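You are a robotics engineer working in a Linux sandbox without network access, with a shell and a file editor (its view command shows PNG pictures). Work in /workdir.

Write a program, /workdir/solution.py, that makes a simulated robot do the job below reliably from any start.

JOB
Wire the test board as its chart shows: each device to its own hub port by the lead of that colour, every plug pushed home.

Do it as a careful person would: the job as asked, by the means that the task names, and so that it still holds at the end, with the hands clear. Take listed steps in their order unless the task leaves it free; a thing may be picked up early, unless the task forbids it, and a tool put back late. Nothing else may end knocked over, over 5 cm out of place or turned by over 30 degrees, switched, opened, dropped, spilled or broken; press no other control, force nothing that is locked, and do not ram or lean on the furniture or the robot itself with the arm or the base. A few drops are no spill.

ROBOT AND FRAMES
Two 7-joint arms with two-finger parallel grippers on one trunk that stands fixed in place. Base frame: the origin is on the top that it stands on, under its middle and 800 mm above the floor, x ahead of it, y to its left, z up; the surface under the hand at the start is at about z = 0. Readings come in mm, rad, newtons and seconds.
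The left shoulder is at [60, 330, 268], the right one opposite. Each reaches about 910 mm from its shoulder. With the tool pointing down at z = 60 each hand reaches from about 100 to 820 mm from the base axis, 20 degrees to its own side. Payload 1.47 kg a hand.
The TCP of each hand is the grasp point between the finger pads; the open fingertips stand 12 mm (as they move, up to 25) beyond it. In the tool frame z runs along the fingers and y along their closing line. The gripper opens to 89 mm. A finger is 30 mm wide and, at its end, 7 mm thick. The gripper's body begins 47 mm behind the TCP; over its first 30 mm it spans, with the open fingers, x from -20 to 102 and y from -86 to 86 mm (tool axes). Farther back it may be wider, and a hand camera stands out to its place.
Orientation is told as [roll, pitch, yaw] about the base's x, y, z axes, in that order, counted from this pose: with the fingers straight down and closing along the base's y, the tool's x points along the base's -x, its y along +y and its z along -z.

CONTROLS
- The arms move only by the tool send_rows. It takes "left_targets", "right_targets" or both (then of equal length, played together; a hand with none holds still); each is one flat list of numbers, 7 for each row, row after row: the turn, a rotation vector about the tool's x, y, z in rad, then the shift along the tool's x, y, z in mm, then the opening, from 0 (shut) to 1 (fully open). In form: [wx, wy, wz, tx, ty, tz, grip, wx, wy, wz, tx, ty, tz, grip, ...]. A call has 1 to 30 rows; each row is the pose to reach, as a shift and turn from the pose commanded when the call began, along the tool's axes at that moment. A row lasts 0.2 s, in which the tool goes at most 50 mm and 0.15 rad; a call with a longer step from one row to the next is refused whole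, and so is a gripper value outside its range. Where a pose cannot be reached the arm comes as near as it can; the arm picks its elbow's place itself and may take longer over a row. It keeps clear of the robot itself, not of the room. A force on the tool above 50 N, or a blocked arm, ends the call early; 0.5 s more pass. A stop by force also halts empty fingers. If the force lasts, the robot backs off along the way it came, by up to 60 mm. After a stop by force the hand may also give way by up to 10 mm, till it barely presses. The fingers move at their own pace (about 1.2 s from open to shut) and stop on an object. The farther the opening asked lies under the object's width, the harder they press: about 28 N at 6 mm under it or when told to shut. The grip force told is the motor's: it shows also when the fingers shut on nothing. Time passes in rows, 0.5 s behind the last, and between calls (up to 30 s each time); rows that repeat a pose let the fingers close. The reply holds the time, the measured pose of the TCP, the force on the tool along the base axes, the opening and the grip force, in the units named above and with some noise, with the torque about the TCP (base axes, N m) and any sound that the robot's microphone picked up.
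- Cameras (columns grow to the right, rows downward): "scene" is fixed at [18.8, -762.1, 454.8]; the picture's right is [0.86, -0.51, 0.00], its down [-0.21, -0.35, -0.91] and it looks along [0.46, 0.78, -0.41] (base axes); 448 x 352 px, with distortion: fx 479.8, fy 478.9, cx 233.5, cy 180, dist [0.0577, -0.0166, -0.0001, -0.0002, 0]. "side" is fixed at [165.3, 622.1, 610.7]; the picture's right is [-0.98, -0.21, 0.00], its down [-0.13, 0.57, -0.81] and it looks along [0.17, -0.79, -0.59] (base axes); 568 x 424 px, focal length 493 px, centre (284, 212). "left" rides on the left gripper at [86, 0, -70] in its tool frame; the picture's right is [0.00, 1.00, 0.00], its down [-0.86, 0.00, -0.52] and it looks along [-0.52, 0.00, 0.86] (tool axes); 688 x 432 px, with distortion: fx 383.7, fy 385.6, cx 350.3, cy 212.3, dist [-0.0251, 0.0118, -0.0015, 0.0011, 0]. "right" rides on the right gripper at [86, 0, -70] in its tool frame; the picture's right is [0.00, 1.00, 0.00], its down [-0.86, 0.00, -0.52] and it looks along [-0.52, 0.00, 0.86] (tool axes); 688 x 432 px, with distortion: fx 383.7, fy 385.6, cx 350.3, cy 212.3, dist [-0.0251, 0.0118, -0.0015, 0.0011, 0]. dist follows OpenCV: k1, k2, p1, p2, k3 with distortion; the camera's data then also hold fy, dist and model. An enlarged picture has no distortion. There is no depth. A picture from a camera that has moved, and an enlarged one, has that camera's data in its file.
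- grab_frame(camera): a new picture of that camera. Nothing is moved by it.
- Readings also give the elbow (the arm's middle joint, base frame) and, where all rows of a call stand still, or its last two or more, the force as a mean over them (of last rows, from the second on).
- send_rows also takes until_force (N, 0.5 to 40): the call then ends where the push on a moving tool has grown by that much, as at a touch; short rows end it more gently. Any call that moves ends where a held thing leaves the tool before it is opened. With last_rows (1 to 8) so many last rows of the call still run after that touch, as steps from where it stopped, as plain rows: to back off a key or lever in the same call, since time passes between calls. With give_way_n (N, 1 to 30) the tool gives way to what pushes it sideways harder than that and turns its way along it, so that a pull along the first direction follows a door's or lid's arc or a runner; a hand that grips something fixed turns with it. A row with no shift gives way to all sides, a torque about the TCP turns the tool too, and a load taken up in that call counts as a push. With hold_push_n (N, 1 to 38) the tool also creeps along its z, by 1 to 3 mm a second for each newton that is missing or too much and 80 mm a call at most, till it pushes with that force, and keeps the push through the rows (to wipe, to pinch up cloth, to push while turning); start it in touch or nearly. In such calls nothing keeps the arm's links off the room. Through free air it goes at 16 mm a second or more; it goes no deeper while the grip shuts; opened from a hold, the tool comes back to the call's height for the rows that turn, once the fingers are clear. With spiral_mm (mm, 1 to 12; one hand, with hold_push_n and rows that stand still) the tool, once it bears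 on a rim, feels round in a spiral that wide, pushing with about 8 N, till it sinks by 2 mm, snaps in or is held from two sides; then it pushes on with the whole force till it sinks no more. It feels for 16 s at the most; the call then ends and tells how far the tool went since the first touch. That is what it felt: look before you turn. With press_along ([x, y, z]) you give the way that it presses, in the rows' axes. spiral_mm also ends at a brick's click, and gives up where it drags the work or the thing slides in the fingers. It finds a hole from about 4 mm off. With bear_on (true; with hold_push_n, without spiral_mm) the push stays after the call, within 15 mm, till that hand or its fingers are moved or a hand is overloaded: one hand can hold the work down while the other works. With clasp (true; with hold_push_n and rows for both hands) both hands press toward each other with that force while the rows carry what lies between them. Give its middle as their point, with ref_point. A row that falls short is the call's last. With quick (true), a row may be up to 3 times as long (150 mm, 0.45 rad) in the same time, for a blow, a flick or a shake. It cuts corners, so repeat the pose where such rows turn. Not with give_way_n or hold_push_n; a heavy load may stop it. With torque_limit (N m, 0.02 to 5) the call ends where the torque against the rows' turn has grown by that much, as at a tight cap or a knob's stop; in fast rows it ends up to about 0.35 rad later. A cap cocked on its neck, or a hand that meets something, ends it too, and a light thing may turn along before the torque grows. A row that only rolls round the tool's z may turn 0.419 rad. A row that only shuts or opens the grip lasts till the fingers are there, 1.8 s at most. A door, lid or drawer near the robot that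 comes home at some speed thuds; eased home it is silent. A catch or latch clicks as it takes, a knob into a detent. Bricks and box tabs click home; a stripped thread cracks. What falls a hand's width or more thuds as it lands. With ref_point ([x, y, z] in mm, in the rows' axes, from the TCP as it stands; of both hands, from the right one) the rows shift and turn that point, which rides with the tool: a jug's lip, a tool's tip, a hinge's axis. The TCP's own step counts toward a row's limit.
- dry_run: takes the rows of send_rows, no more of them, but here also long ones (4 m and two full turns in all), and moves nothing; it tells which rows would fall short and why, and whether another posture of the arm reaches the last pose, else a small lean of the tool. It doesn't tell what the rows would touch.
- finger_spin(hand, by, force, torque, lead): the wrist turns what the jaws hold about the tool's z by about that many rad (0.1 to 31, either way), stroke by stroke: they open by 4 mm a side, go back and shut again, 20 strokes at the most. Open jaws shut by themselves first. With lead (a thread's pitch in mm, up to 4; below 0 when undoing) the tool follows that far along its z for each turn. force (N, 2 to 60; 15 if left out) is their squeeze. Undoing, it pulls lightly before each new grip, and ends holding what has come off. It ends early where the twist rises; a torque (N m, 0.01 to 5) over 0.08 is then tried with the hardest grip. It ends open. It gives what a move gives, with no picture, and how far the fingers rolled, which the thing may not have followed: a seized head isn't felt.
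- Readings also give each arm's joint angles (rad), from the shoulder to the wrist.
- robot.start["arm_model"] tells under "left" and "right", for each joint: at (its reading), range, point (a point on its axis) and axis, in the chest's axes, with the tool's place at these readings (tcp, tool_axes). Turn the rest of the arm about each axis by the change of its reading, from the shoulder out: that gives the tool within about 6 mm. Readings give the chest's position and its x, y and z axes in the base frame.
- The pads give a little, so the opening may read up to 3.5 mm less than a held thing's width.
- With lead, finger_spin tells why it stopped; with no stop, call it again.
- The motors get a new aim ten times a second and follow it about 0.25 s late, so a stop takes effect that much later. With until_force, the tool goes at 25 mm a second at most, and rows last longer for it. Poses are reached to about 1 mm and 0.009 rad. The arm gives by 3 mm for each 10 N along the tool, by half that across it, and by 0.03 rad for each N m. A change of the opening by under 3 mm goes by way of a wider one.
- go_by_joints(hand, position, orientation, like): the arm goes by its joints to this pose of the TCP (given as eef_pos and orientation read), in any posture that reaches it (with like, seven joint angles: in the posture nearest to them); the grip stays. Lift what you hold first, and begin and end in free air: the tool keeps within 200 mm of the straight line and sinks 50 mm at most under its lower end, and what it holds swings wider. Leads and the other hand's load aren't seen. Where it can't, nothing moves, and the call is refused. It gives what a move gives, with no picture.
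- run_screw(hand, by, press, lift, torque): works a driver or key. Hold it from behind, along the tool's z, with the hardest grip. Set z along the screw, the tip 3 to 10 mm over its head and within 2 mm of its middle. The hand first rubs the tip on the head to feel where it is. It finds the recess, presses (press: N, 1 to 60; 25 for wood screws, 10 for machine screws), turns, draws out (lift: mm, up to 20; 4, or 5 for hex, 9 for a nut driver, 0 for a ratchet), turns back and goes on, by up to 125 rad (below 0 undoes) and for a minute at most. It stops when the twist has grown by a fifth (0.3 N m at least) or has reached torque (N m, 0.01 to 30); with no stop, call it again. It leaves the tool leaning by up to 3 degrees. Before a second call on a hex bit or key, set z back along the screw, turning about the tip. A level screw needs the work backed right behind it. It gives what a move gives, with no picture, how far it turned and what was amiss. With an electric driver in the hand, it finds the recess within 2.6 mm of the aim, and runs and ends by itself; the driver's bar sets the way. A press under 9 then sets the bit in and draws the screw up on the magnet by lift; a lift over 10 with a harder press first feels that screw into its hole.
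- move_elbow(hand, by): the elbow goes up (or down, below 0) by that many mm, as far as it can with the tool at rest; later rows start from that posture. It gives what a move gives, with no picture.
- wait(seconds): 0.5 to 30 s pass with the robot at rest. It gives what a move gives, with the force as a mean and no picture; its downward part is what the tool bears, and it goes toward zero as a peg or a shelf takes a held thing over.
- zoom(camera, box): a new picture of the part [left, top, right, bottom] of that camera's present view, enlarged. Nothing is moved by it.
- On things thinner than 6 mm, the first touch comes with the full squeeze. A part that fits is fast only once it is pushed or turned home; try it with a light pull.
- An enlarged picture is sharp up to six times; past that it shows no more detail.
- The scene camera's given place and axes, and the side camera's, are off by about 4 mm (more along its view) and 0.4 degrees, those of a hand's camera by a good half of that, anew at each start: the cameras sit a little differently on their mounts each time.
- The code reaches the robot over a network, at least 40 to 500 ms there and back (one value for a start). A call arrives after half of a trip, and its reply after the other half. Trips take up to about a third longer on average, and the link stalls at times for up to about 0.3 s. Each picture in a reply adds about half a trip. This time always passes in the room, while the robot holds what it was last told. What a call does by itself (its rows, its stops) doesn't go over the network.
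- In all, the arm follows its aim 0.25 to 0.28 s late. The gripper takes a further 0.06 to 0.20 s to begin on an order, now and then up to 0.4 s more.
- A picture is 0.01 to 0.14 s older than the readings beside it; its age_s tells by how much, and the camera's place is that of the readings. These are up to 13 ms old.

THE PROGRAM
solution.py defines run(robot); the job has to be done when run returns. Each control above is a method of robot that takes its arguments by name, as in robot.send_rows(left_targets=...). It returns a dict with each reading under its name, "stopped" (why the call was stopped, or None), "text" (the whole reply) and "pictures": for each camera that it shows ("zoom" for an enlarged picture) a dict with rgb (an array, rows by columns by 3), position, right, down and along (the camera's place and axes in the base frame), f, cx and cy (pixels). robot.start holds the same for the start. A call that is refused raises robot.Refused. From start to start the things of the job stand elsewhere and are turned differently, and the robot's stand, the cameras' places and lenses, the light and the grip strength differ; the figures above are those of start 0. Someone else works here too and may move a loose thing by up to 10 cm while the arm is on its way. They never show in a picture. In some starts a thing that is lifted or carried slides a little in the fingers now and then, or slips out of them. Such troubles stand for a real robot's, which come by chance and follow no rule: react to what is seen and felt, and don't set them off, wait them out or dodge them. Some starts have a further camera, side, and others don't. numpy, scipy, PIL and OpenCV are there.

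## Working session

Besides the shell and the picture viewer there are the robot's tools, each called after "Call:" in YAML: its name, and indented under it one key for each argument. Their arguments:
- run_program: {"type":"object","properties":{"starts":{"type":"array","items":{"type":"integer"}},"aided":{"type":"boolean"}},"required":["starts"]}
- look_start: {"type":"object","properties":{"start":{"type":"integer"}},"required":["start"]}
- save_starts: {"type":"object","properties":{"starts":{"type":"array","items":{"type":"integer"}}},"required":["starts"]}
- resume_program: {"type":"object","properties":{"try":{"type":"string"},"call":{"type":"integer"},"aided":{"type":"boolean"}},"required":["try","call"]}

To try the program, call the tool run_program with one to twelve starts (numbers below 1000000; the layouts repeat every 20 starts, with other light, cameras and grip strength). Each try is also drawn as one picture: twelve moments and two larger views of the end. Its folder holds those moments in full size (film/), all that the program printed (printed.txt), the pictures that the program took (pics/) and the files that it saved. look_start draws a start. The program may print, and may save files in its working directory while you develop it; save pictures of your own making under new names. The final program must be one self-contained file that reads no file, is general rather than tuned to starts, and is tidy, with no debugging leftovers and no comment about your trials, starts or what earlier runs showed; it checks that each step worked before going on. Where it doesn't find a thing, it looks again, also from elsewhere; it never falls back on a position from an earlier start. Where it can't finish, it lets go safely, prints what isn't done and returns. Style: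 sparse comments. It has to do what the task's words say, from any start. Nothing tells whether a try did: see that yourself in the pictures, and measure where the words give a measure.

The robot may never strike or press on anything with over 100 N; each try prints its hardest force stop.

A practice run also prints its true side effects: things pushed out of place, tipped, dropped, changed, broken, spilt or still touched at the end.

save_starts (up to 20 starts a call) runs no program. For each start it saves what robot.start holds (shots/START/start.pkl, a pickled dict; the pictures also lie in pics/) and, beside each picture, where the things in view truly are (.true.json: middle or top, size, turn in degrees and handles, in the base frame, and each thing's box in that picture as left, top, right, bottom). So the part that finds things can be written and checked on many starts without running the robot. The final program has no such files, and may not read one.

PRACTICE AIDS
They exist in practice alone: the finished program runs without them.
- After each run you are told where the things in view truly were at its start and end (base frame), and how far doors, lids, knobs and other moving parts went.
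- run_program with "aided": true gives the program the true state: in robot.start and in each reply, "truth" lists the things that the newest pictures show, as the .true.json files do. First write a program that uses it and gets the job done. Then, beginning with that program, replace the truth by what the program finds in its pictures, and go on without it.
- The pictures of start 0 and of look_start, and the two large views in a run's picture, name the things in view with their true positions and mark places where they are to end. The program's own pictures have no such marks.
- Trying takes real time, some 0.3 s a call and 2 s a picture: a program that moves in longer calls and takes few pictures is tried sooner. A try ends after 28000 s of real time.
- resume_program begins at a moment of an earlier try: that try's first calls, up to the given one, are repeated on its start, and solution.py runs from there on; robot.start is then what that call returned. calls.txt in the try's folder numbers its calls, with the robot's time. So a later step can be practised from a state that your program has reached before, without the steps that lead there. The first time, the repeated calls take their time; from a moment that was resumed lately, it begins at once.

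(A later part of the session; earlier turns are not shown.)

```bash
cd /workdir && ls src dev && wc -l src/* && cat dev/sum.sh && bash dev/sum.sh runs/014_start136
```

```text
dev:
build.py
dbg.py
draw.py
e1.py
e2.py
e3.py
e4.py
e5.py
e6.py
e7.py
e8.py
e9.py
lib0.py
lib1.py
mont.py
off.py
p1.py
show.py
src_v1
src_v2
strip.py
sub.py
sum.sh
t1.py
t10.py
t11.py
t12.py
t13.py
t14.py
t15.py
t2.py
t3.py
t4.py
t5.py
t6.py
t7.py
t8.py
t9.py
variants.py
vis0.py

src:
a_head.py
b_board.py
c_table.py
d_hand.py
e_plan.py
f_job.py
  137 src/a_head.py
  162 src/b_board.py
  276 src/c_table.py
  100 src/d_hand.py
  161 src/e_plan.py
  299 src/f_job.py
 1135 total
for d in "$@"; do echo "== $d $(tail -1 $d/calls.txt | cut -d' ' -f1,2) $(cat $d/printed.txt | head -1 | cut -c1-60)"; grep -E "STEP|MISHAP|landing|Traceback" $d/log.txt | python3 -c "
import sys,re
o=[]
for l in sys.stdin:
    l=l.strip()
    l=re.sub(r\"\(('\w+',? ?)+\)\",lambda m:''.join(w[0] for w in re.findall(r'\w+',m.group(0))),l)
    l=re.sub(r'\[ *(-?[\d.]+) +(-?[\d.]+) +(-?[\d.]+) *\]',lambda m:'(%d,%d%s)'%(float(m[1]),float(m[2]),'' if float(m[3])==7 else ',z%d'%float(m[3])),l)
    o.append(l.replace('STEP ','').replace('second','2nd').replace('first','1st').replace('landing','L'))
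print('; '.join(o))"; done
== runs/014_start136 671 1295.7 Stopped, no plug that is left can be taken; not wired for ce
1st brgy (333,-172); aside yellow (303,-333) (349,-435); 1st brgy (333,-172); aside yellow (305,-268) (349,-385); 1st brgy (333,-172); L 7 (344,-167) 0.59; 2nd blue (321,-173) [5]; 1st rgy (416,73); L 6 (344,-53) 0.7; 2nd red (314,-70) [2]; 1st yg (354,-435); L 3 (344,116) 0.75; 2nd yellow (339,112) [0]; 1st g (285,0); MISHAP the hand was stopped; 1st g (285,0); MISHAP the hand was stopped; 1st g (285,0); MISHAP the hand was stopped; press 0; press 2; press 3; press 5; press 6; press 7; 1st g (285,0); MISHAP the hand was stopped; 1st g (285,0); MISHAP the hand was stopped; press 0; press 2; press 3; press 5; press 6; press 7; 1st g (285,0); MISHAP the hand was stopped; 1st g (291,-8); MISHAP the hand was stopped; 1st g (284,0); MISHAP the hand was stopped; 1st g (284,0); MISHAP the hand was stopped; press 0; press 2; press 3; press 5; press 6; press 7
```

```bash
cd /workdir && cat src/a_head.py src/b_board.py src/c_table.py
```

```text
"""Wires the test board as its chart shows.

The right hand finds the sockets, calibrates its camera on them and reads the chart. Then it wires lead by
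lead: it lifts the lead clear by one plug, lays the other end on a free spot, and pushes both plugs home.
Lengths are in mm, angles in rad.
"""
import collections
import itertools

import cv2
import numpy as np
from scipy import ndimage
from scipy.optimize import least_squares, linear_sum_assignment
from scipy.spatial import cKDTree
from scipy.spatial.transform import Rotation

UP = np.array([0., 0., 1.])
TOOL_DOWN = np.diag([-1., 1., -1.])
CAMERA_AT = np.array([86., 0., -70.])
CAMERA_TILT = 0.544
RIGHT_SHOULDER, LEFT_SHOULDER = np.array([60., -330., 268.]), np.array([60., 330., 268.])
FULL_OPENING = 89.
FINGERTIP = 25.
COLOURS = ("red", "yellow", "green", "blue")

# A plug, along its axis from the middle of its body.
HALF_WIDTH, HALF_BODY, PIN_TIP, SLEEVE_END = 7., 15., 25., -27.
LEAD_LENGTH, CABLE_RADIUS = 410., 2.2
GRIP_DEPTH = 1.5
HOLE_RADIUS, RING_RADIUS, USUAL_SOCKET_HEIGHT, DEVICE_HEIGHT = 3.3, 8.5, 40., 90.

LEFT_PARKED, RIGHT_HOME = np.array([300., 420., 420.]), np.array([300., -150., 390.])
RIGHT_POSTURE = [1., -.5, 0., 2.1, .1, 1.65, -2.2]
KEEP_OFF = ((LEFT_SHOULDER, 235.), (RIGHT_SHOULDER, 190.), (np.zeros(3), 185.))
SURVEY_STATIONS = ((175, -170, .27), (235, 0, .15), (175, 170, .27))
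SURVEY_SHIFTS = ((0, 0), (-30, 55), (25, -55))
HOVER, CARRY, ARC_MARGIN = 95., 100., 35.
ASIDE = (100., 50.)
TOLERANCES = (5, 40, 150)

# Heights of a held plug with how far it has gone back (and across), as its lead is peeled off and laid down.
HANGING_HEIGHT, HANGING_OFFSET = 525., 64.
PEEL = ((40, 10, 0), (80, 32, 0), (120, 62, 15), (160, 90, 50), (200, 110, 100), (260, 110, 130), (330, 90, 130))
LAY = ((HANGING_HEIGHT, -15), (475, -15), (425, 40), (330, 135), (240, 230))


class Trouble(Exception):
    """The job can't go on."""


class Mishap(Exception):
    """A step failed; the job goes on from a new look."""


def tool_axes(roll=0., pitch=0., yaw=0.):
    return Rotation.from_euler("xyz", [roll, pitch, yaw]).as_matrix() @ TOOL_DOWN


def heading(yaw):
    return np.array([np.cos(yaw), np.sin(yaw), 0.])


def wrap(angle):
    return (angle + np.pi) % (2 * np.pi) - np.pi


def turn(axes, goal_axes):
    return Rotation.from_matrix(axes.T @ goal_axes).as_rotvec()


class View:
    """A hand camera's picture; `mount` is the shift and turn of the camera against its given place."""

    def __init__(self, picture, tool_at, tool, mount=np.zeros(6)):
        self.picture, self.tool_at, self.tool = picture, tool_at, tool
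        self.rgb = np.ascontiguousarray(picture["rgb"][..., :3])
        u, _, vt = np.linalg.svd(np.array([picture["right"], picture["down"], picture["along"]], float))
        self.axes = u @ vt @ Rotation.from_rotvec(tool @ mount[3:]).as_matrix().T
        self.at = np.asarray(picture["position"], float) + tool @ mount[:3]
        self.focal = np.array([picture["f"], picture.get("fy", picture["f"])], float)
        self.centre = np.array([picture["cx"], picture["cy"]], float)
        self.dist = np.array(picture.get("dist", np.zeros(5)), float)

    def remounted(self, mount):
        return View(self.picture, self.tool_at, self.tool, mount)

    def project(self, points):
        q = (np.asarray(points, float) - self.at) @ self.axes.T
        depth = np.maximum(q[..., 2], 1.)
        x, y = np.clip(q[..., 0] / depth, -2, 2), np.clip(q[..., 1] / depth, -2, 2)
        k1, k2, p1, p2, k3 = self.dist
        r = x * x + y * y
        gain = 1 + r * (k1 + r * (k2 + r * k3))
        bent = [x * gain + 2 * p1 * x * y + p2 * (r + 2 * x * x), y * gain + 2 * p2 * x * y + p1 * (r + 2 * y * y)]
        return np.stack(bent, -1) * self.focal + self.centre

    def rays(self, pixels):
        flat = (np.asarray(pixels, float).reshape(-1, 1, 2) - self.centre) / self.focal
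        flat = cv2.undistortPoints(flat, np.eye(3), self.dist).reshape(-1, 2)
        return np.c_[flat, np.ones(len(flat))] @ self.axes

    def at_height(self, pixels, z):
        rays = self.rays(pixels)
        return self.at + rays * ((z - self.at[2]) / rays[:, 2:])

    def sees(self, points, margin=0.):
        pixels = self.project(points)
        size = np.array(self.rgb.shape[1::-1]) - 1.
        return np.all((pixels >= margin) & (pixels <= size - margin), -1)

    def sample(self, points, image=None):
        """The picture, or an image of its size, at a 2D array of points in space."""
        pixels = self.project(points).astype(np.float32)
        return cv2.remap(self.rgb if image is None else image, pixels[..., 0], pixels[..., 1], cv2.INTER_LINEAR)

    def detail(self, point, yaw):
        """Pixels to the square mm on an upright face at that point."""
        way = point - self.at
        return self.focal.prod() * (way @ heading(yaw)) / np.linalg.norm(way) ** 3


def upright_plane(middle, yaw, half_width, below, above, step):
    """Points of an upright plane that faces against `yaw`, laid out as one sees it from the front."""
    right = np.arange(-half_width, half_width + step / 2, step)
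    up = np.arange(above, -below - step / 2, -step)
    return middle - right[None, :, None] * heading(yaw + np.pi / 2) + up[:, None, None] * UP


def brightness(rgb):
    return rgb.astype(np.float32) @ np.array([.35, .5, .15], np.float32)


def peaks(score, least, spacing):
    rows, cols = np.nonzero((score == ndimage.maximum_filter(score, spacing)) & (score > least))
    order = np.argsort(-score[rows, cols])
    return rows[order], cols[order]


def socket_likeness(grey, step):
    """Correlation of a front view with a dark hole in a light ring."""
    n = int(RING_RADIUS / step) + 1
    radius = np.hypot(*np.mgrid[-n:n + 1, -n:n + 1]) * step
    weight = (radius < RING_RADIUS - 1.2) / np.maximum(radius, HOLE_RADIUS)
    weight = (weight / weight.sum()).astype(np.float32)
    pattern = np.clip((radius - HOLE_RADIUS) / 2.4 + .5, 0, 1)
    pattern -= (pattern * weight).sum()
    pattern /= np.sqrt((pattern ** 2 * weight).sum())
    mean = cv2.filter2D(grey, -1, weight)
    spread = np.maximum(cv2.filter2D(grey * grey, -1, weight) - mean ** 2, 0) + (.1 * mean + 2) ** 2
    return cv2.filter2D(grey, -1, (pattern * weight).astype(np.float32)) / np.sqrt(spread)


def find_socket_row(view):
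    """Rough places of the best straight row of sockets, from left to right."""
    best, best_total = np.zeros((0, 3)), 0.
    for ahead in (215., 245., 280., 320., 365.):
        middle = np.array([view.at[0] + ahead, view.at[1], USUAL_SOCKET_HEIGHT])
        plane = upright_plane(middle, 0., 420., 110., 90., .7)
        score = socket_likeness(brightness(view.sample(plane)), .7) * view.sees(plane, 6)
        rows, cols = (index[:30] for index in peaks(score, .55, 25))
        if len(rows) < 4:
            continue
        spots = view.at_height(view.project(plane[rows, cols]), USUAL_SOCKET_HEIGHT)
        for a, b in itertools.combinations(spots, 2):
            run = b - a
            if abs(run[1]) < 100 or abs(run[0]) > .6 * abs(run[1]):
                continue
            on_line = np.nonzero(abs((spots - a) @ np.cross(UP, run)) < 3 * np.linalg.norm(run))[0][:8]
            total = (score[rows, cols][on_line] - .4).sum()
            if total > best_total:
                best, best_total = spots[on_line], total
    return best[np.argsort(-best[:, 1])]


def sight_socket(view, near, yaw, reach=11.):
    """The pixel of the socket that lies near the given point, or None."""
    step = .25
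    plane = upright_plane(near, yaw, reach + 9, reach + 9, reach + 9, step)
    score = socket_likeness(brightness(view.sample(plane)), step)
    edge = int(9 / step)
    inner = score[edge:-edge, edge:-edge]
    row, col = np.array(np.unravel_index(inner.argmax(), inner.shape)) + edge
    if score[row, col] < .7 or not view.sees(plane[row - 30:row + 31:30, col - 30:col + 31:30], 1).all():
        return None
    top = np.clip(score[row - 4:row + 5, col - 4:col + 5] - score[row, col] + .04, 0, None)
    return view.project((plane[row - 4:row + 5, col - 4:col + 5] * top[..., None]).sum((0, 1)) / top.sum())


def row_yaw(sockets):
    run = sockets[0] - sockets[-1]
    return float(np.arctan2(-run[0], run[1]))


def adjust(views, sockets, mount):
    """Fits the sockets' places and the camera's mount to all sightings; also gives their mean miss in px."""
    yaw = row_yaw(sockets)
    sightings = []
    for view in views:
        pixels = [sight_socket(view.remounted(mount), socket, yaw) for socket in sockets]
        seen = [i for i, pixel in enumerate(pixels) if pixel is not None]
        if seen:
            sightings.append((view, seen, np.array([pixels[i] for i in seen])))
    counts = np.bincount([i for _, seen, _ in sightings for i in seen], minlength=len(sockets))

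    def misses(values):
        places = values[6:].reshape(-1, 3)
        return [(view.remounted(values[:6]).project(places[seen]) - pixels).ravel() for view, seen, pixels in sightings]

    def residuals(values):
        places = values[6:].reshape(-1, 3)
        off_row = places - places.mean(0)
        return np.r_[np.concatenate(misses(values)) / .25, values[:3] / 2.5, values[3:6] / .005,
                     off_row @ heading(row_yaw(places)) / .5, off_row[:, 2] / .5, (places - sockets).ravel() / 50]

    if not sightings:
        return sockets, mount, counts, np.inf
    scale = np.r_[np.ones(3), np.full(3, .003), np.ones(sockets.size)]
    fit = least_squares(residuals, np.r_[mount, sockets.ravel()], x_scale=scale, loss="soft_l1", f_scale=2.).x
    return fit[6:].reshape(-1, 3), fit[:6], counts, float(np.abs(np.concatenate(misses(fit))).mean())


def hub_ports(sockets):
    """Indices of the four sockets that stand closest together."""
    first = min(range(len(sockets) - 3), key=lambda i: np.linalg.norm(sockets[i + 3] - sockets[i]))
    return list(range(first, first + 4))


def words(grey):
    """The words of a line of print, each with a narrow margin and with the height of its letters."""
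    contrast = abs(grey - np.median(grey[[0, -1]]))
    ink = contrast > np.percentile(contrast, 97) / 2
    rows = np.nonzero(ink.mean(1) > .08)[0]
    if len(rows) < 8:
        raise Trouble("a label of the chart can't be read")
    height, margin = np.ptp(rows) + 1, (np.ptp(rows) + 1) // 5
    cols = np.nonzero(ink[rows].any(0))[0]
    runs = np.split(cols, np.nonzero(np.diff(cols) > .33 * height)[0] + 1)
    padded = np.pad(grey, margin, constant_values=np.median(grey[[0, -1]]))
    return [(padded[rows[0]:rows[-1] + 2 * margin + 1, run[0]:run[-1] + 2 * margin + 1], height)
            for run in runs if np.ptp(run) > .5 * height]


def print_likeness(wanted, face):
    """How well all the wanted words are found on a face, in letters of one size."""
    best = 0.
    for size in np.geomspace(10, 40, 36):
        scaled = [cv2.resize(word, None, fx=size / height, fy=size / height, interpolation=cv2.INTER_AREA)
                  for word, height in wanted]
        if scaled and all(np.less(word.shape, face.shape).all() for word in scaled):
            best = max(best, np.mean([cv2.matchTemplate(face, word, cv2.TM_CCOEFF_NORMED).max() for word in scaled]))
    return best


def chart_rows(view, sockets):
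    """For each colour, the two ends of its line on the chart, on a plane behind the sockets."""
    yaw = row_yaw(sockets)
    plane = upright_plane(sockets.mean(0) + 90 * heading(yaw), yaw, 300., -50., 380., 1.)
    shares = colour_shares(view.sample(plane))
    rows = {}
    for colour, share in zip(COLOURS, shares):
        labels, _ = ndimage.label(ndimage.binary_opening(share > .5, np.ones((2, 9))))
        lines = [(r, c) for r, c in ndimage.find_objects(labels) if c.stop - c.start > 5.5 * (r.stop - r.start)
                 and c.stop - c.start > 80]
        if lines:
            r, c = max(lines, key=lambda box: box[1].stop - box[1].start)
            rows[colour] = plane[(r.start + r.stop) // 2, [c.start, c.stop - 1]]
    if len(rows) < len(COLOURS) or np.ptp([(ends - sockets[0]) @ heading(yaw + np.pi / 2)
                                           for ends in rows.values()], axis=0).max() > 8:
        raise Trouble("the chart's four lines aren't all in view")
    return rows


def read_chart(chart_view, face_views, sockets):
    """For each colour, the indices of its hub port and of its device's socket."""
    rows, yaw = chart_rows(chart_view, sockets), row_yaw(sockets)
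    left = heading(yaw + np.pi / 2)
    ports = hub_ports(sockets)
    devices = [i for i in range(len(sockets)) if i not in ports]

    def face(i):
        plane = upright_plane(sockets[i], yaw, 18 if i in ports else 34, -7, 42, .5)
        views = [view for view in face_views if view.sees(plane[::20, ::20]).all()] or face_views
        return brightness(max(views, key=lambda view: view.detail(sockets[i], yaw)).sample(plane))

    faces = [face(i) for i in range(len(sockets))]
    port_scores, device_scores = [], []
    for start, end in (rows[colour] for colour in COLOURS):
        unit = np.linalg.norm(end - start) / 130
        port, device = (words(brightness(chart_view.sample(upright_plane(middle, yaw, half * unit, 9.5 * unit, 9.5 * unit, .25))))
                        for middle, half in ((start + 25 * unit * left, 22), (end - 56 * unit * left, 52)))
        port_scores.append([print_likeness(port[-1:], faces[i]) for i in ports])
        device_scores.append([print_likeness(device, faces[i]) for i in devices])
    choices = []
    for scores in map(np.array, (port_scores, device_scores)):
        chosen = linear_sum_assignment(-scores)
        if scores[chosen].min() < .68:
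            raise Trouble("the chart's labels don't match those of the board")
        choices.append(chosen[1])
    return {colour: (ports[port], devices[device]) for colour, port, device in zip(COLOURS, *choices)}

def ramp(value, low, high):
    return np.clip((value - low) / (high - low), 0, 1)


def tints(rgb):
    top = rgb.max(-1) + 15
    return (rgb[..., 0] - rgb[..., 1]) / top, (rgb[..., 1] - rgb[..., 2]) / top


def colour_shares(rgb):
    """How much each pixel shows of each lead colour."""
    rg, gb = tints(cv2.GaussianBlur(rgb.astype(np.float32), (0, 0), .7))
    # Violet glare takes the warmth out of what lies in it.
    warmth = gb - .6 * np.minimum(tints(cv2.medianBlur(rgb, 71).astype(np.float32))[1] + .15, 0)
    red = ramp(rg, .2, .55) * ramp(warmth, .2, .1)
    yellow = ramp(warmth, .02, .36) * ramp(rg, .44, .34) * ramp(rg, -.2, -.1)
    green = ramp(rg, 0., -.34) * ramp(gb - rg, -.05, .1)
    blue = ramp(rg, .05, -.11) * ramp(gb, -.1, -.3) * ramp(rg - gb, .03, .13)
    # Green on a violet table has a blue fringe.
    blue *= 1 - cv2.dilate(ramp(green, .2, .5), np.ones((5, 5)))
    return np.stack([red, yellow, green, blue])


def level_distance(a, b):
    return np.linalg.norm((a - b)[..., :2], axis=-1)


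def grid(*axes):
    return np.array(list(itertools.product(*axes)), float)


def box_corners(low, high):
    return grid(*zip(low, high))


PLUG_BOX = box_corners([-HALF_BODY - 3, -8.5, -8.5], [HALF_BODY + 2, 8.5, 8.5])
PLUG_TOP = grid(np.arange(SLEEVE_END, PIN_TIP, 2.), np.linspace(-1, 1, 5), [1.])
PLUG_TOP[:, 1:] *= np.select([PLUG_TOP[:, :1] < -HALF_BODY, PLUG_TOP[:, :1] > HALF_BODY], [4.5, 2.5], HALF_WIDTH)


def coloured_spots(sight):
    """Points of a plug that show its colour to an eye in that direction, and their areas as seen."""
    along, across = np.linspace(-13.8, 13.8, 15), np.linspace(-5.8, 5.8, 7)
    end = grid([np.sign(sight[0]) * HALF_BODY], across, across)
    depth, radius = (np.arange(12.), np.linspace(5.2, 3.4, 12)) if sight[0] < 0 else (np.arange(10.), 2.5)
    off_axis = end[:, None, 1:] + depth[:, None] * sight[1:] / max(abs(sight[0]), .01)
    faces = [end[(np.linalg.norm(off_axis, axis=2) > radius).all(1)],
             grid(along, [np.sign(sight[1]) * 6.7], across), grid(along, across, [6.7])]
    cable = grid(SLEEVE_END - np.arange(1., 10., 2.), [-1.1, 1.1], [0.])
    areas = np.r_[np.repeat(abs(sight), [len(face) for face in faces]), np.full(len(cable), np.hypot(*sight[1:]))]
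    return np.concatenate(faces + [cable]), areas / areas.sum()


class Plug:
    """A plug by the middle of its body; `rise` lifts the pin."""

    def __init__(self, colour, at, yaw, rise=0., match=0.):
        self.colour, self.at, self.yaw, self.rise, self.match = colour, np.array(at, float), wrap(yaw), rise, match
        along = heading(yaw) * np.cos(rise) + UP * np.sin(rise)
        self.axes = np.array([along, heading(yaw + np.pi / 2), UP * np.cos(rise) - heading(yaw) * np.sin(rise)])

    def place(self, points):
        return self.at + np.asarray(points, float) @ self.axes

    def point(self, along):
        return self.at + along * self.axes[0]


class ColourView:
    """A view's lead colours, and which of its pixels the fingers leave free."""

    def __init__(self, view, opening):
        self.view, self.shares = view, colour_shares(view.rgb)
        self.free = np.ones(view.rgb.shape[:2], np.float32)
        reach = FINGERTIP if opening < 60 else 14.
        for side in (-1, 1):
            finger = box_corners([-16, side * opening / 2, -40], [17, side * (opening / 2 + 10), reach])
            links = box_corners([-16, side * opening / 2, -40], [17, side * (opening / 2 + 32), reach - 50])
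            self.blank(view.tool_at + np.r_[finger, links] @ view.tool.T)

    def blank(self, corners):
        """Takes a known body out of what is left to explain."""
        cv2.fillConvexPoly(self.free, cv2.convexHull(self.view.project(corners).round().astype(np.int32)), 0.)

    def shows(self, point):
        return self.view.sees(point, 5) and self.free[tuple(self.view.project(point)[::-1].astype(int))] > 0

    def matcher(self, near):
        """A function that tells how well a plug, and variants of its pose, fit the picture."""
        view, index = self.view, COLOURS.index(near.colour)
        distance = np.linalg.norm(near.at - view.at)
        votes = (2 * self.shares[index] - 1) * (1 - np.delete(self.shares, index, 0).max(0)) * self.free
        votes = cv2.GaussianBlur(votes, (0, 0), .6 * view.focal[0] / distance)

        def match(plug, changes):
            sight = view.at - plug.at
            spots, areas = coloured_spots(plug.axes @ sight / np.linalg.norm(sight))
            turned = spots + np.cross(changes[:, None, 3:], spots)
            points = plug.place(changes[:, None, :3] + turned)
            return view.sample(points, votes) @ areas * (distance / np.linalg.norm(points[:, 0] - view.at, axis=1)) ** .5

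        return match


def climb(plug, score, steps):
    """The best pose near the plug's; `steps` are its first shifts and turns along the plug's axes."""
    changes = grid(*[(0, -step, step) if step else (0,) for step in steps])
    for _ in range(24):
        scores = score(plug, changes)
        best = changes[scores.argmax()]
        plug = Plug(plug.colour, plug.place(best[:3]), plug.yaw + best[5], plug.rise - best[4], scores.max())
        if not best.any():
            changes = changes / 2
            if changes.max() < .1:
                break
    return plug


def fit_plug(looks, near, any_yaw=False, flat=True):
    """The plug pose near the given one that fits the looks best; it is taken to lie flat unless they object."""
    matchers = [look.matcher(near) for look in looks if look.shows(near.at)]
    if not matchers:
        return Plug(near.colour, near.at, near.yaw)

    def score(plug, changes):
        lift = plug.at[2] + changes[:, 2] - HALF_WIDTH
        return np.mean([match(plug, changes) for match in matchers], 0) - flat * np.where(lift < 0, -.03, .002) * lift

    steps = [2., 2., 2. * (len(matchers) > 1), 0, 0, .12]
    if any_yaw:
        changes = grid([-5, 0, 5], [-3, 0, 3], [0], [0], [0], [0])
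        near = max((Plug(near.colour, near.at, yaw) for yaw in np.arange(-np.pi, np.pi, np.pi / 10)),
                   key=lambda plug: score(plug, changes).max())
        near = climb(near, score, steps)
        back = climb(Plug(near.colour, near.at, near.yaw + np.pi), score, np.multiply(steps, .25))
        return max(near, back, key=lambda plug: plug.match)
    return climb(near, score, steps)


class Table:
    """What lies in front of the board: plugs (the seated ones by socket), points of the cables, and small things."""

    def __init__(self, looks, board, seated):
        self.looks, self.board, self.seated = looks, board, seated
        for look in looks:
            look.blank(board.faces())
            for plug in seated.values():
                look.blank(plug.place(PLUG_BOX))
        self.loose = {colour: self.find_plugs(colour, 2 - sum(plug.colour == colour for plug in seated.values()))
                      for colour in COLOURS}
        self.plugs = list(itertools.chain(seated.values(), *self.loose.values()))
        for look in looks:
            for plug in self.plugs:
                look.blank(plug.place(PLUG_BOX))
        self.cables, self.blobs = {}, []
        for colour in COLOURS:
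            self.trace(colour)
        self.things = [blob for blob in self.blobs if sum(level_distance(blob, other) < 10 for other in self.blobs) > 1
                       and all(level_distance(blob, plug.at) > 60 for plug in self.plugs)]

    def evidence(self, colour, blur):
        """For each look, an image of the colour's share and of where that can be told."""
        index, images = COLOURS.index(colour), []
        for look in self.looks:
            known = cv2.erode(look.free * (1 - np.delete(look.shares, index, 0).max(0)), np.ones((2, 2)))
            images.append(np.dstack([cv2.GaussianBlur(look.shares[index] * look.free, (0, 0), blur), known]))
        return images

    def agreement(self, points, images):
        """How well the looks agree that the colour is at these points, and how many can tell."""
        shares, known = np.moveaxis([look.view.sample(points, image) for look, image in zip(self.looks, images)], -1, 0)
        witnesses = known.sum(0)
        return np.exp((np.log(shares + .04) * known).sum(0) / (witnesses + 1e-6)), witnesses

    def find_plugs(self, colour, wanted):
        if not wanted:
            return []
        gaps, sides = np.mgrid[6:400:2., -480:480:2.]
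        cells = self.board.point(gaps[..., None], sides[..., None], 0.)
        images, heights, layers = self.evidence(colour, 3.), (9., 22., 36.), []
        for z in heights:
            agreed, witnesses = self.agreement(cells + z * UP, images)
            layers.append(agreed * (witnesses > (.5 if z < 10 else 1.5)) - .002 * (z - heights[0]))
        level, thick = np.argmax(layers, 0), cv2.GaussianBlur(np.max(layers, 0), (0, 0), 1.2)
        found = []
        for row, col in list(zip(*peaks(thick, .42, 7)))[:wanted + 4]:
            near = Plug(colour, cells[row, col] + (heights[level[row, col]] - 2) * UP, 0.)
            if all(level_distance(near.at, other.at) > 12 for other in found):
                found.append(fit_plug(self.looks, near, any_yaw=True))
            if sum(plug.match > .7 for plug in found) >= wanted:
                break
        kept = []
        for plug in sorted(found, key=lambda plug: -plug.match):
            if plug.match > .4 and all(level_distance(plug.at, other.at) > 12 for other in kept):
                plug.at[2] = HALF_WIDTH if plug.at[2] < HALF_WIDTH + 2.6 else plug.at[2] - .7
                kept.append(plug)
        return kept[:wanted]

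    def trace(self, colour):
        """Finds the height of each middle pixel of a cable by the other looks."""
        images, heights, found = self.evidence(colour, .8), np.arange(2., 80., 2.), [np.zeros((0, 3))]
        for look, image in zip(self.looks, images):
            share, view = image[..., 0], look.view
            labels, _ = ndimage.label(ndimage.binary_dilation(share > .3, iterations=2))
            for label, box in enumerate(ndimage.find_objects(labels), 1):
                part = (labels[box] == label) & (share[box] > .3)
                if max(part.shape) < 30 and ndimage.distance_transform_edt(part).max() > 3.5:
                    middle = np.argwhere(part).mean(0) + [box[0].start, box[1].start]
                    self.blobs.append(view.at_height(middle[::-1], 6.)[0])
                    share[box][labels[box] == label] = 0
            rows, cols = np.nonzero((share > .3) & (share > .93 * cv2.dilate(share, np.ones((3, 3)))))
            if not len(rows):
                continue
            rays = view.rays(np.c_[cols, rows])
            points = view.at + rays[:, None] * ((heights - view.at[2]) / rays[:, 2:])[..., None]
            agreed, witnesses = self.agreement(points, images)
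            score = agreed / share[rows, cols, None] * (witnesses > 1.5)
            near_best = score > .88 * score.max(1, keepdims=True)
            level = near_best.argmax(1)
            level += np.argmax(np.take_along_axis(score, np.minimum(level[:, None] + np.arange(3), len(heights) - 1), 1), 1)
            chosen = np.arange(len(rows)), np.minimum(level, len(heights) - 1)
            found.append(points[chosen][score[chosen] > .7])
        points = np.concatenate(found)
        self.cables[colour] = points[cKDTree(points).query_ball_point(points, 4., return_length=True) >= 7]

    def snares(self, colour):
        """Whether a small thing stands in or near the lead's loop."""
        cable = self.cables[colour]
        return any((level_distance(cable, thing) < 75).sum() > .1 * len(cable) for thing in self.things)

    def room(self, points, moving):
        """How far the points are from all that lies here, but for the moving plugs and their cable."""
        bodies = [cable for colour, cable in self.cables.items() if colour != moving[0].colour]
        bodies += [plug.place(PLUG_TOP) for plug in self.plugs if plug not in moving]
        bodies += [thing + 20 * heading(yaw)[None] for thing in self.things for yaw in range(6)]
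        return cKDTree(np.concatenate(bodies + [np.zeros((1, 3))])[:, :2]).query(points[..., :2])[0]


class Board:
    def __init__(self, sockets):
        self.sockets, self.yaw = sockets, row_yaw(sockets)
        self.middle, self.half_length = (sockets[0] + sockets[-1]) / 2, np.linalg.norm(sockets[0] - sockets[-1]) / 2
        self.inward, self.left = heading(self.yaw), heading(self.yaw + np.pi / 2)
        sides = np.linspace(-1, 1, 81) * (self.half_length + 100)
        self.spots = self.point(*grid(np.arange(70, 201, 10), sides, [HALF_WIDTH]).T[..., None])

    def point(self, gap, side, z):
        """The point that far before the sockets, left of the row's middle and above the table."""
        return self.middle * [1, 1, 0] - gap * self.inward + side * self.left + z * UP

    def faces(self):
        """Corners of the room that the devices take up."""
        corners = box_corners([0, -self.half_length - 45, 0], [-90, self.half_length + 45, DEVICE_HEIGHT])
        return self.point(*corners.T[..., None])

    def gap(self, points):
        return (self.middle - points) @ self.inward

    def side(self, points):
        return (points - self.middle) @ self.left

    def home(self, colour, socket):
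        return Plug(colour, self.sockets[socket] - HALF_BODY * self.inward, self.yaw)

    def spanned(self, pairs, points, margin):
        """Which points lie within the arcs that leads make between these pairs of sockets."""
        within = np.zeros(np.shape(points)[:-1], bool)
        back = np.maximum(self.gap(points) - HALF_BODY + SLEEVE_END, 0)
        for pair in pairs:
            ends = self.side(self.sockets[list(pair)])
            half = np.ptp(ends) / 2
            depth = .96 * np.sqrt(max((LEAD_LENGTH / 2) ** 2 - half ** 2, 0))
            within |= np.hypot((self.side(points) - ends.mean()) / (half + margin), back / (depth + margin)) < 1
        return within
```

```bash
cd /workdir && cat src/d_hand.py src/e_plan.py
```

```text
class Hand:
    """One arm. Rows count from the commanded pose, which is tracked here and drawn toward the measured one."""

    def __init__(self, robot, side):
        self.robot, self.side, self.reading = robot, side, robot.start
        self.aim, self.aim_axes, self.opening = self.at, self.axes, min(self.width, FULL_OPENING)
        self.mount, self.sounds = np.zeros(6), ""

    @property
    def at(self):
        return np.array(self.reading[self.side + "_eef_pos"], float)

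    @property
    def axes(self):
        return tool_axes(*self.reading[self.side + "_orientation"])

    @property
    def tips(self):
        return self.at + FINGERTIP * self.axes[:, 2]

    @property
    def width(self):
        return float(self.reading[self.side + "_grip_width"])

    @property
    def force(self):
        return np.linalg.norm(self.reading[self.side + "_wrist_force"])

    @property
    def joints(self):
        return np.array(self.reading[self.side + "_joint angles"], float)

    def trust_reading(self, share=1.):
        self.aim = self.aim + share * (self.at - self.aim)
        self.aim_axes = self.aim_axes @ Rotation.from_rotvec(share * turn(self.aim_axes, self.axes)).as_matrix()

    def targets(self, poses):
        rows = [np.r_[turn(self.aim_axes, axes), (at - self.aim) @ self.aim_axes, self.opening / FULL_OPENING]
                for at, axes in poses]
        return {self.side + "_targets": np.concatenate(rows).tolist()}

    def steps(self, path, step, angle):
        poses, (at, axes) = [], (self.aim, self.aim_axes)
        for goal, goal_axes in path:
            rotation = turn(axes, goal_axes)
            count = int(max(1, np.ceil(np.linalg.norm(goal - at) / step), np.ceil(np.linalg.norm(rotation) / angle)))
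            poses += [(at + share * (goal - at), axes @ Rotation.from_rotvec(share * rotation).as_matrix())
                      for share in np.arange(1, count + 1) / count]
            at, axes = poses[-1]
        return poses

    def reaches(self, path):
        return "fall short" not in self.robot.dry_run(**self.targets(self.steps(path, 100., .3)[-30:]))["text"]

    def follow(self, path, step=45., rest=0, opening=None, **options):
        """Goes through the poses of the path and tells whether it got to the end."""
        self.opening = self.opening if opening is None else opening
        poses = self.steps(path, step, .13)
        poses += poses[-1:] * rest
        for first in range(0, len(poses), 30):
            rows = poses[first:first + 30]
            self.reading = self.robot.send_rows(**self.targets(rows), **options)
            self.aim, self.aim_axes = rows[-1]
            self.sounds += "".join(line for line in self.reading["text"].splitlines() if line.startswith("heard"))
            DEBUG("move", self, options)
            if self.reading["stopped"] or "hold_push_n" in options or "out of reach" in self.reading["text"]:
                self.trust_reading()
                return False
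        if self.force < 3:
            self.trust_reading(.5)
        return True

    def move(self, at, axes=None, **options):
        return self.follow([(np.asarray(at, float), self.aim_axes if axes is None else axes)], **options)

    def grip(self, opening):
        self.move(self.aim, opening=opening)

    def take_posture(self, joints):
        try:
            self.reading = self.robot.go_by_joints(hand=self.side, position=self.at.tolist(), like=joints,
                                                   orientation=self.reading[self.side + "_orientation"])
        except self.robot.Refused:
            return
        self.trust_reading()
        DEBUG("posture", self.joints)

    def picture(self):
        reply = self.robot.grab_frame(camera=self.side)
        DEBUG("picture", self, reply)
        return View(reply["pictures"][self.side], self.at, self.axes, self.mount)

    def look(self, camera_at, target, lift=0.):
        """A picture from that place, with the target `lift` below its middle."""
        way = target - camera_at
        axes = tool_axes(0., CAMERA_TILT - np.arctan2(np.hypot(*way[:2]), -way[2]) - lift, np.arctan2(way[1], way[0]))
        self.move(camera_at - axes @ CAMERA_AT, axes, rest=2)
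        return self.picture()


class Grasp:
    """How the fingers take a plug: `along` it from its middle, `skew` off its yaw, with `slack` to spare."""

    def __init__(self, plug, along=-5., skew=0., slack=11.):
        self.plug, self.along, self.skew, self.slack = plug, along, skew, slack
        self.yaw, self.opening = plug.yaw + skew, 2 * HALF_WIDTH / np.cos(skew) + 30 * np.tan(abs(skew)) + slack
        self.tips, self.axes = plug.point(along) - GRIP_DEPTH * UP, tool_axes(yaw=self.yaw)
        self.at = self.tips + FINGERTIP * UP
        self.above, self.offset = self.at + HOVER * UP, np.array([along, 0., FINGERTIP - GRIP_DEPTH])

    def of(self, plug):
        return Grasp(plug, self.along, self.skew, self.slack)

    def holding(self, plug):
        """The tool's pose that has the held plug at the place of this one."""
        return plug.place(self.offset), tool_axes(yaw=plug.yaw)

    def in_the_way(self, points):
        """How many points the fingers would meet, or shut in, on their way down; those they only brush count little."""
        ahead, aside, depth = ((points - self.tips) @ self.axes).T
        outside = (abs(aside) - self.opening / 2)[(abs(ahead) < 17) & (depth < -1)]
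        high = depth[(abs(ahead) < 17) & (depth < -1)] < -10
        return (outside < 8).sum() + .1 * (high & (outside < 15)).sum()

    def clears(self, board):
        half = self.opening / 2
        parts = [box_corners([-15, -half - 14, 0], [15, half + 14, 58]),
                 box_corners([-15, -half - 45, 58], [15, half + 45, 72]), box_corners([-20, -62, 72], [102, 62, 73])]
        corners = self.tips + np.concatenate(parts) * [1, 1, -1] @ self.axes.T
        return not np.any((board.gap(corners) < 3) & (corners[:, 2] < DEVICE_HEIGHT))


def obstacles(table, plug):
    """Points on the tops of all that lies about a plug, but for its own cable's end."""
    points = [other.place(PLUG_TOP) for other in table.plugs if other is not plug]
    points += [other.place(grid(SLEEVE_END - np.arange(0., 20.), [-2, 2], [1]))
               for other in table.seated.values() if other is not plug]
    for colour, cable in table.cables.items():
        along, aside, above = ((cable - plug.at) @ plug.axes.T).T
        own = (colour == plug.colour) & (along < 20) & (along > -45) & (abs(aside) < 8) & (above < 8)
        points += [cable[~own] + side * CABLE_RADIUS * plug.axes[1] + CABLE_RADIUS * UP for side in (-1, 1)]
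    points = np.concatenate(points)
    return points[level_distance(points, plug.at) < 70]


def grasps(table, plug, tolerance):
    """Ways to take the plug with at most so many points in their way, the best first."""
    points, ways = obstacles(table, plug), []
    seated = [other.place(PLUG_TOP) for other in table.seated.values()]
    toward_board = np.sign(wrap(table.board.yaw - plug.yaw))
    for along, skew, slack in itertools.product((-5., -10.), (0., .17, .34), (11., 5.)):
        grasp = Grasp(plug, along, toward_board * skew, slack)
        count = grasp.in_the_way(points)
        if count <= tolerance and grasp.clears(table.board) and not any(map(grasp.in_the_way, seated)):
            ways.append((count + 2 * (along != -5) + 20 * skew + (slack != 11), grasp))
    return [grasp for _, grasp in sorted(ways, key=lambda way: way[0])]


def ways_out(table, colour, arcs):
    """Where a lead's plugs should go, the outer one first, so that these arcs won't come to lie on them."""
    board, plugs = table.board, table.loose[colour]
    if not any(board.spanned(arcs, plug.at, ARC_MARGIN) for plug in plugs):
        return []
    ends = board.side(board.sockets[np.ravel(arcs)])
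    sense = np.sign(np.mean([board.side(plug.at) for plug in plugs]) - (ends.min() + ends.max()) / 2)
    ways = [(plug, board.point(min(board.gap(plug.at), 105), sense * ((sense * ends).max() + room), HALF_WIDTH))
            for plug, room in zip(sorted(plugs, key=lambda plug: -sense * board.side(plug.at)), ASIDE)]
    return [(plug, spot) for plug, spot in ways if sense * (board.side(spot) - board.side(plug.at)) > 15]


def lead_orders(table, chart):
    """Orders for the loose leads, first those that lay least of them under leads that are wired."""
    board = table.board
    loose = [colour for colour in COLOURS if table.loose[colour] and not set(chart[colour]) & set(table.seated)]

    def burial(colour, later):
        arcs = [pair for other, pair in chart.items() if other != colour and other not in later]
        lead = np.r_[[plug.at for plug in table.loose[colour]], table.cables[colour]]
        shares = np.array([board.spanned([pair], lead, 15).mean() for pair in arcs])
        others = np.array([board.side(plug.at) for plug in table.plugs if plug.colour in loose and plug.colour != colour])
        moves = [level_distance(plug.at, spot) / 600 + .3 * np.sum((others < board.side(plug.at)) != (others < board.side(spot)))
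                 for plug, spot in ways_out(table, colour, arcs)]
        return shares.sum() + (shares > .03).sum() * (2 if table.snares(colour) else .3) + sum(moves)

    costs = {(colour, later): burial(colour, later) for colour in loose for count in range(len(loose))
             for later in map(frozenset, itertools.combinations(set(loose) - {colour}, count))}
    return sorted(itertools.permutations(loose),
                  key=lambda order: sum(costs[colour, frozenset(order[i + 1:])] for i, colour in enumerate(order)))


def resting_place(table, plug, near, thrift=.12):
    """A free place to lay a plug down; each mm from the given point counts as `thrift` mm less room."""
    board = table.board
    room = np.min([table.room(board.spots + along * board.inward, [plug]) for along in (-25, 0, 20)], 0)
    spot = board.spots[np.argmax(np.minimum(room, 45) - thrift * level_distance(board.spots, near))]
    way = spot - plug.point(-150)
    return Plug(plug.colour, spot, board.yaw + np.clip(wrap(np.arctan2(way[1], way[0]) - board.yaw), -.5, .5))


def partner_side(table, plug):
    """The lead's other plug, and where it lies: from -1 (to the right of this one) to 1 (to its left)."""
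    other = next((other for other in table.loose[plug.colour] if other is not plug), plug)
    return other, np.clip((other.at - plug.at) @ plug.axes[1] / 40, -1, 1)


def landing(table, plug, pair):
    """The socket for a lead's held plug, and the place with most room for its other plug."""
    board, options = table.board, []
    for socket, other in (pair, pair[::-1]):
        spans = board.side(board.spots) - board.side(board.sockets[socket])
        sense = np.sign(board.side(board.sockets[other]) - board.side(board.sockets[socket]))
        fit = (sense * spans > 130) & (sense * spans < 290) & (board.gap(board.spots) > 95)
        # A lead lies flattest when it bends the way that it did before.
        merit = 5 * sense * partner_side(table, plug)[1] - .15 * level_distance(board.spots, board.sockets[other] - 110 * board.inward)
        options += [(bonus, socket, Plug(plug.colour, spot, board.yaw + 1.4 * np.arcsin(span / LEAD_LENGTH)))
                    for bonus, spot, span in zip(merit[fit], board.spots[fit], spans[fit])]
    outlines = np.array([[place.point(along) for along in (-35, 0, 30)] for _, _, place in options])
    room = table.room(outlines, [other for other in table.plugs if other.colour == plug.colour]).min(1)
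    return options[np.argmax(np.minimum(room, 65) + [option[0] for option in options])][1:]


def leaning(tips, yaw):
    """The pose with the fingertips at that point; the tool leans outward where it can't reach upright."""
    out = (tips - RIGHT_SHOULDER) * [1, 1, 0]
    far = np.linalg.norm(out)
    lean = np.clip((np.hypot(far - 76, tips[2]) - 580) / 200, 0, .9)
    axes = Rotation.from_rotvec(lean * np.cross(out / far, UP)).as_matrix() @ tool_axes(yaw=yaw)
    return tips - FINGERTIP * axes[:, 2], axes


def drawn_back(start, yaw, back, z):
    """The point that far behind `start` at that height, or as far as the robot's own body leaves room."""
    for distance in np.arange(back, -100, -3):
        point = start - distance * heading(yaw)
        if all(level_distance(point, body) > radius for body, radius in KEEP_OFF):
            break
    return np.r_[point[:2], z]


def lifting_path(table, grasp, start, arcs):
    """Peels the cable off the table without dragging it, till the other plug hangs free."""
    board, plug = table.board, grasp.plug
    other, side = partner_side(table, plug)
    # Carried well across its partner, the plug folds the loop open and away from a thing that stands in it.
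    sideways = plug.axes[1] * side * (1 if table.snares(plug.colour) else .4)
    path = [leaning(drawn_back(start + across * sideways, plug.yaw, back, start[2] + rise), grasp.yaw)
            for rise, back, across in PEEL]
    over = other.at + 40 * board.inward
    # A plug within a wired lead's arc is drawn out backward.
    back = max(220 - board.gap(over), 50) if board.spanned(arcs, other.at, 0) else 50
    return path + [leaning(drawn_back(over, board.yaw, back, 410), board.yaw),
                   leaning(drawn_back(over, board.yaw, back - 30, HANGING_HEIGHT), board.yaw)]


def laying_path(board, start, place):
    """Brings the hanging plug over its place, sets it down and pays the cable out behind it."""
    over = place.point(9) + HANGING_OFFSET * board.inward
    points = [drawn_back(over, place.yaw, back, z) for z, back in LAY]
    return [leaning(point, board.yaw) for point in [*np.linspace(start, points[0], 6)[1:], *points[1:]]]
```

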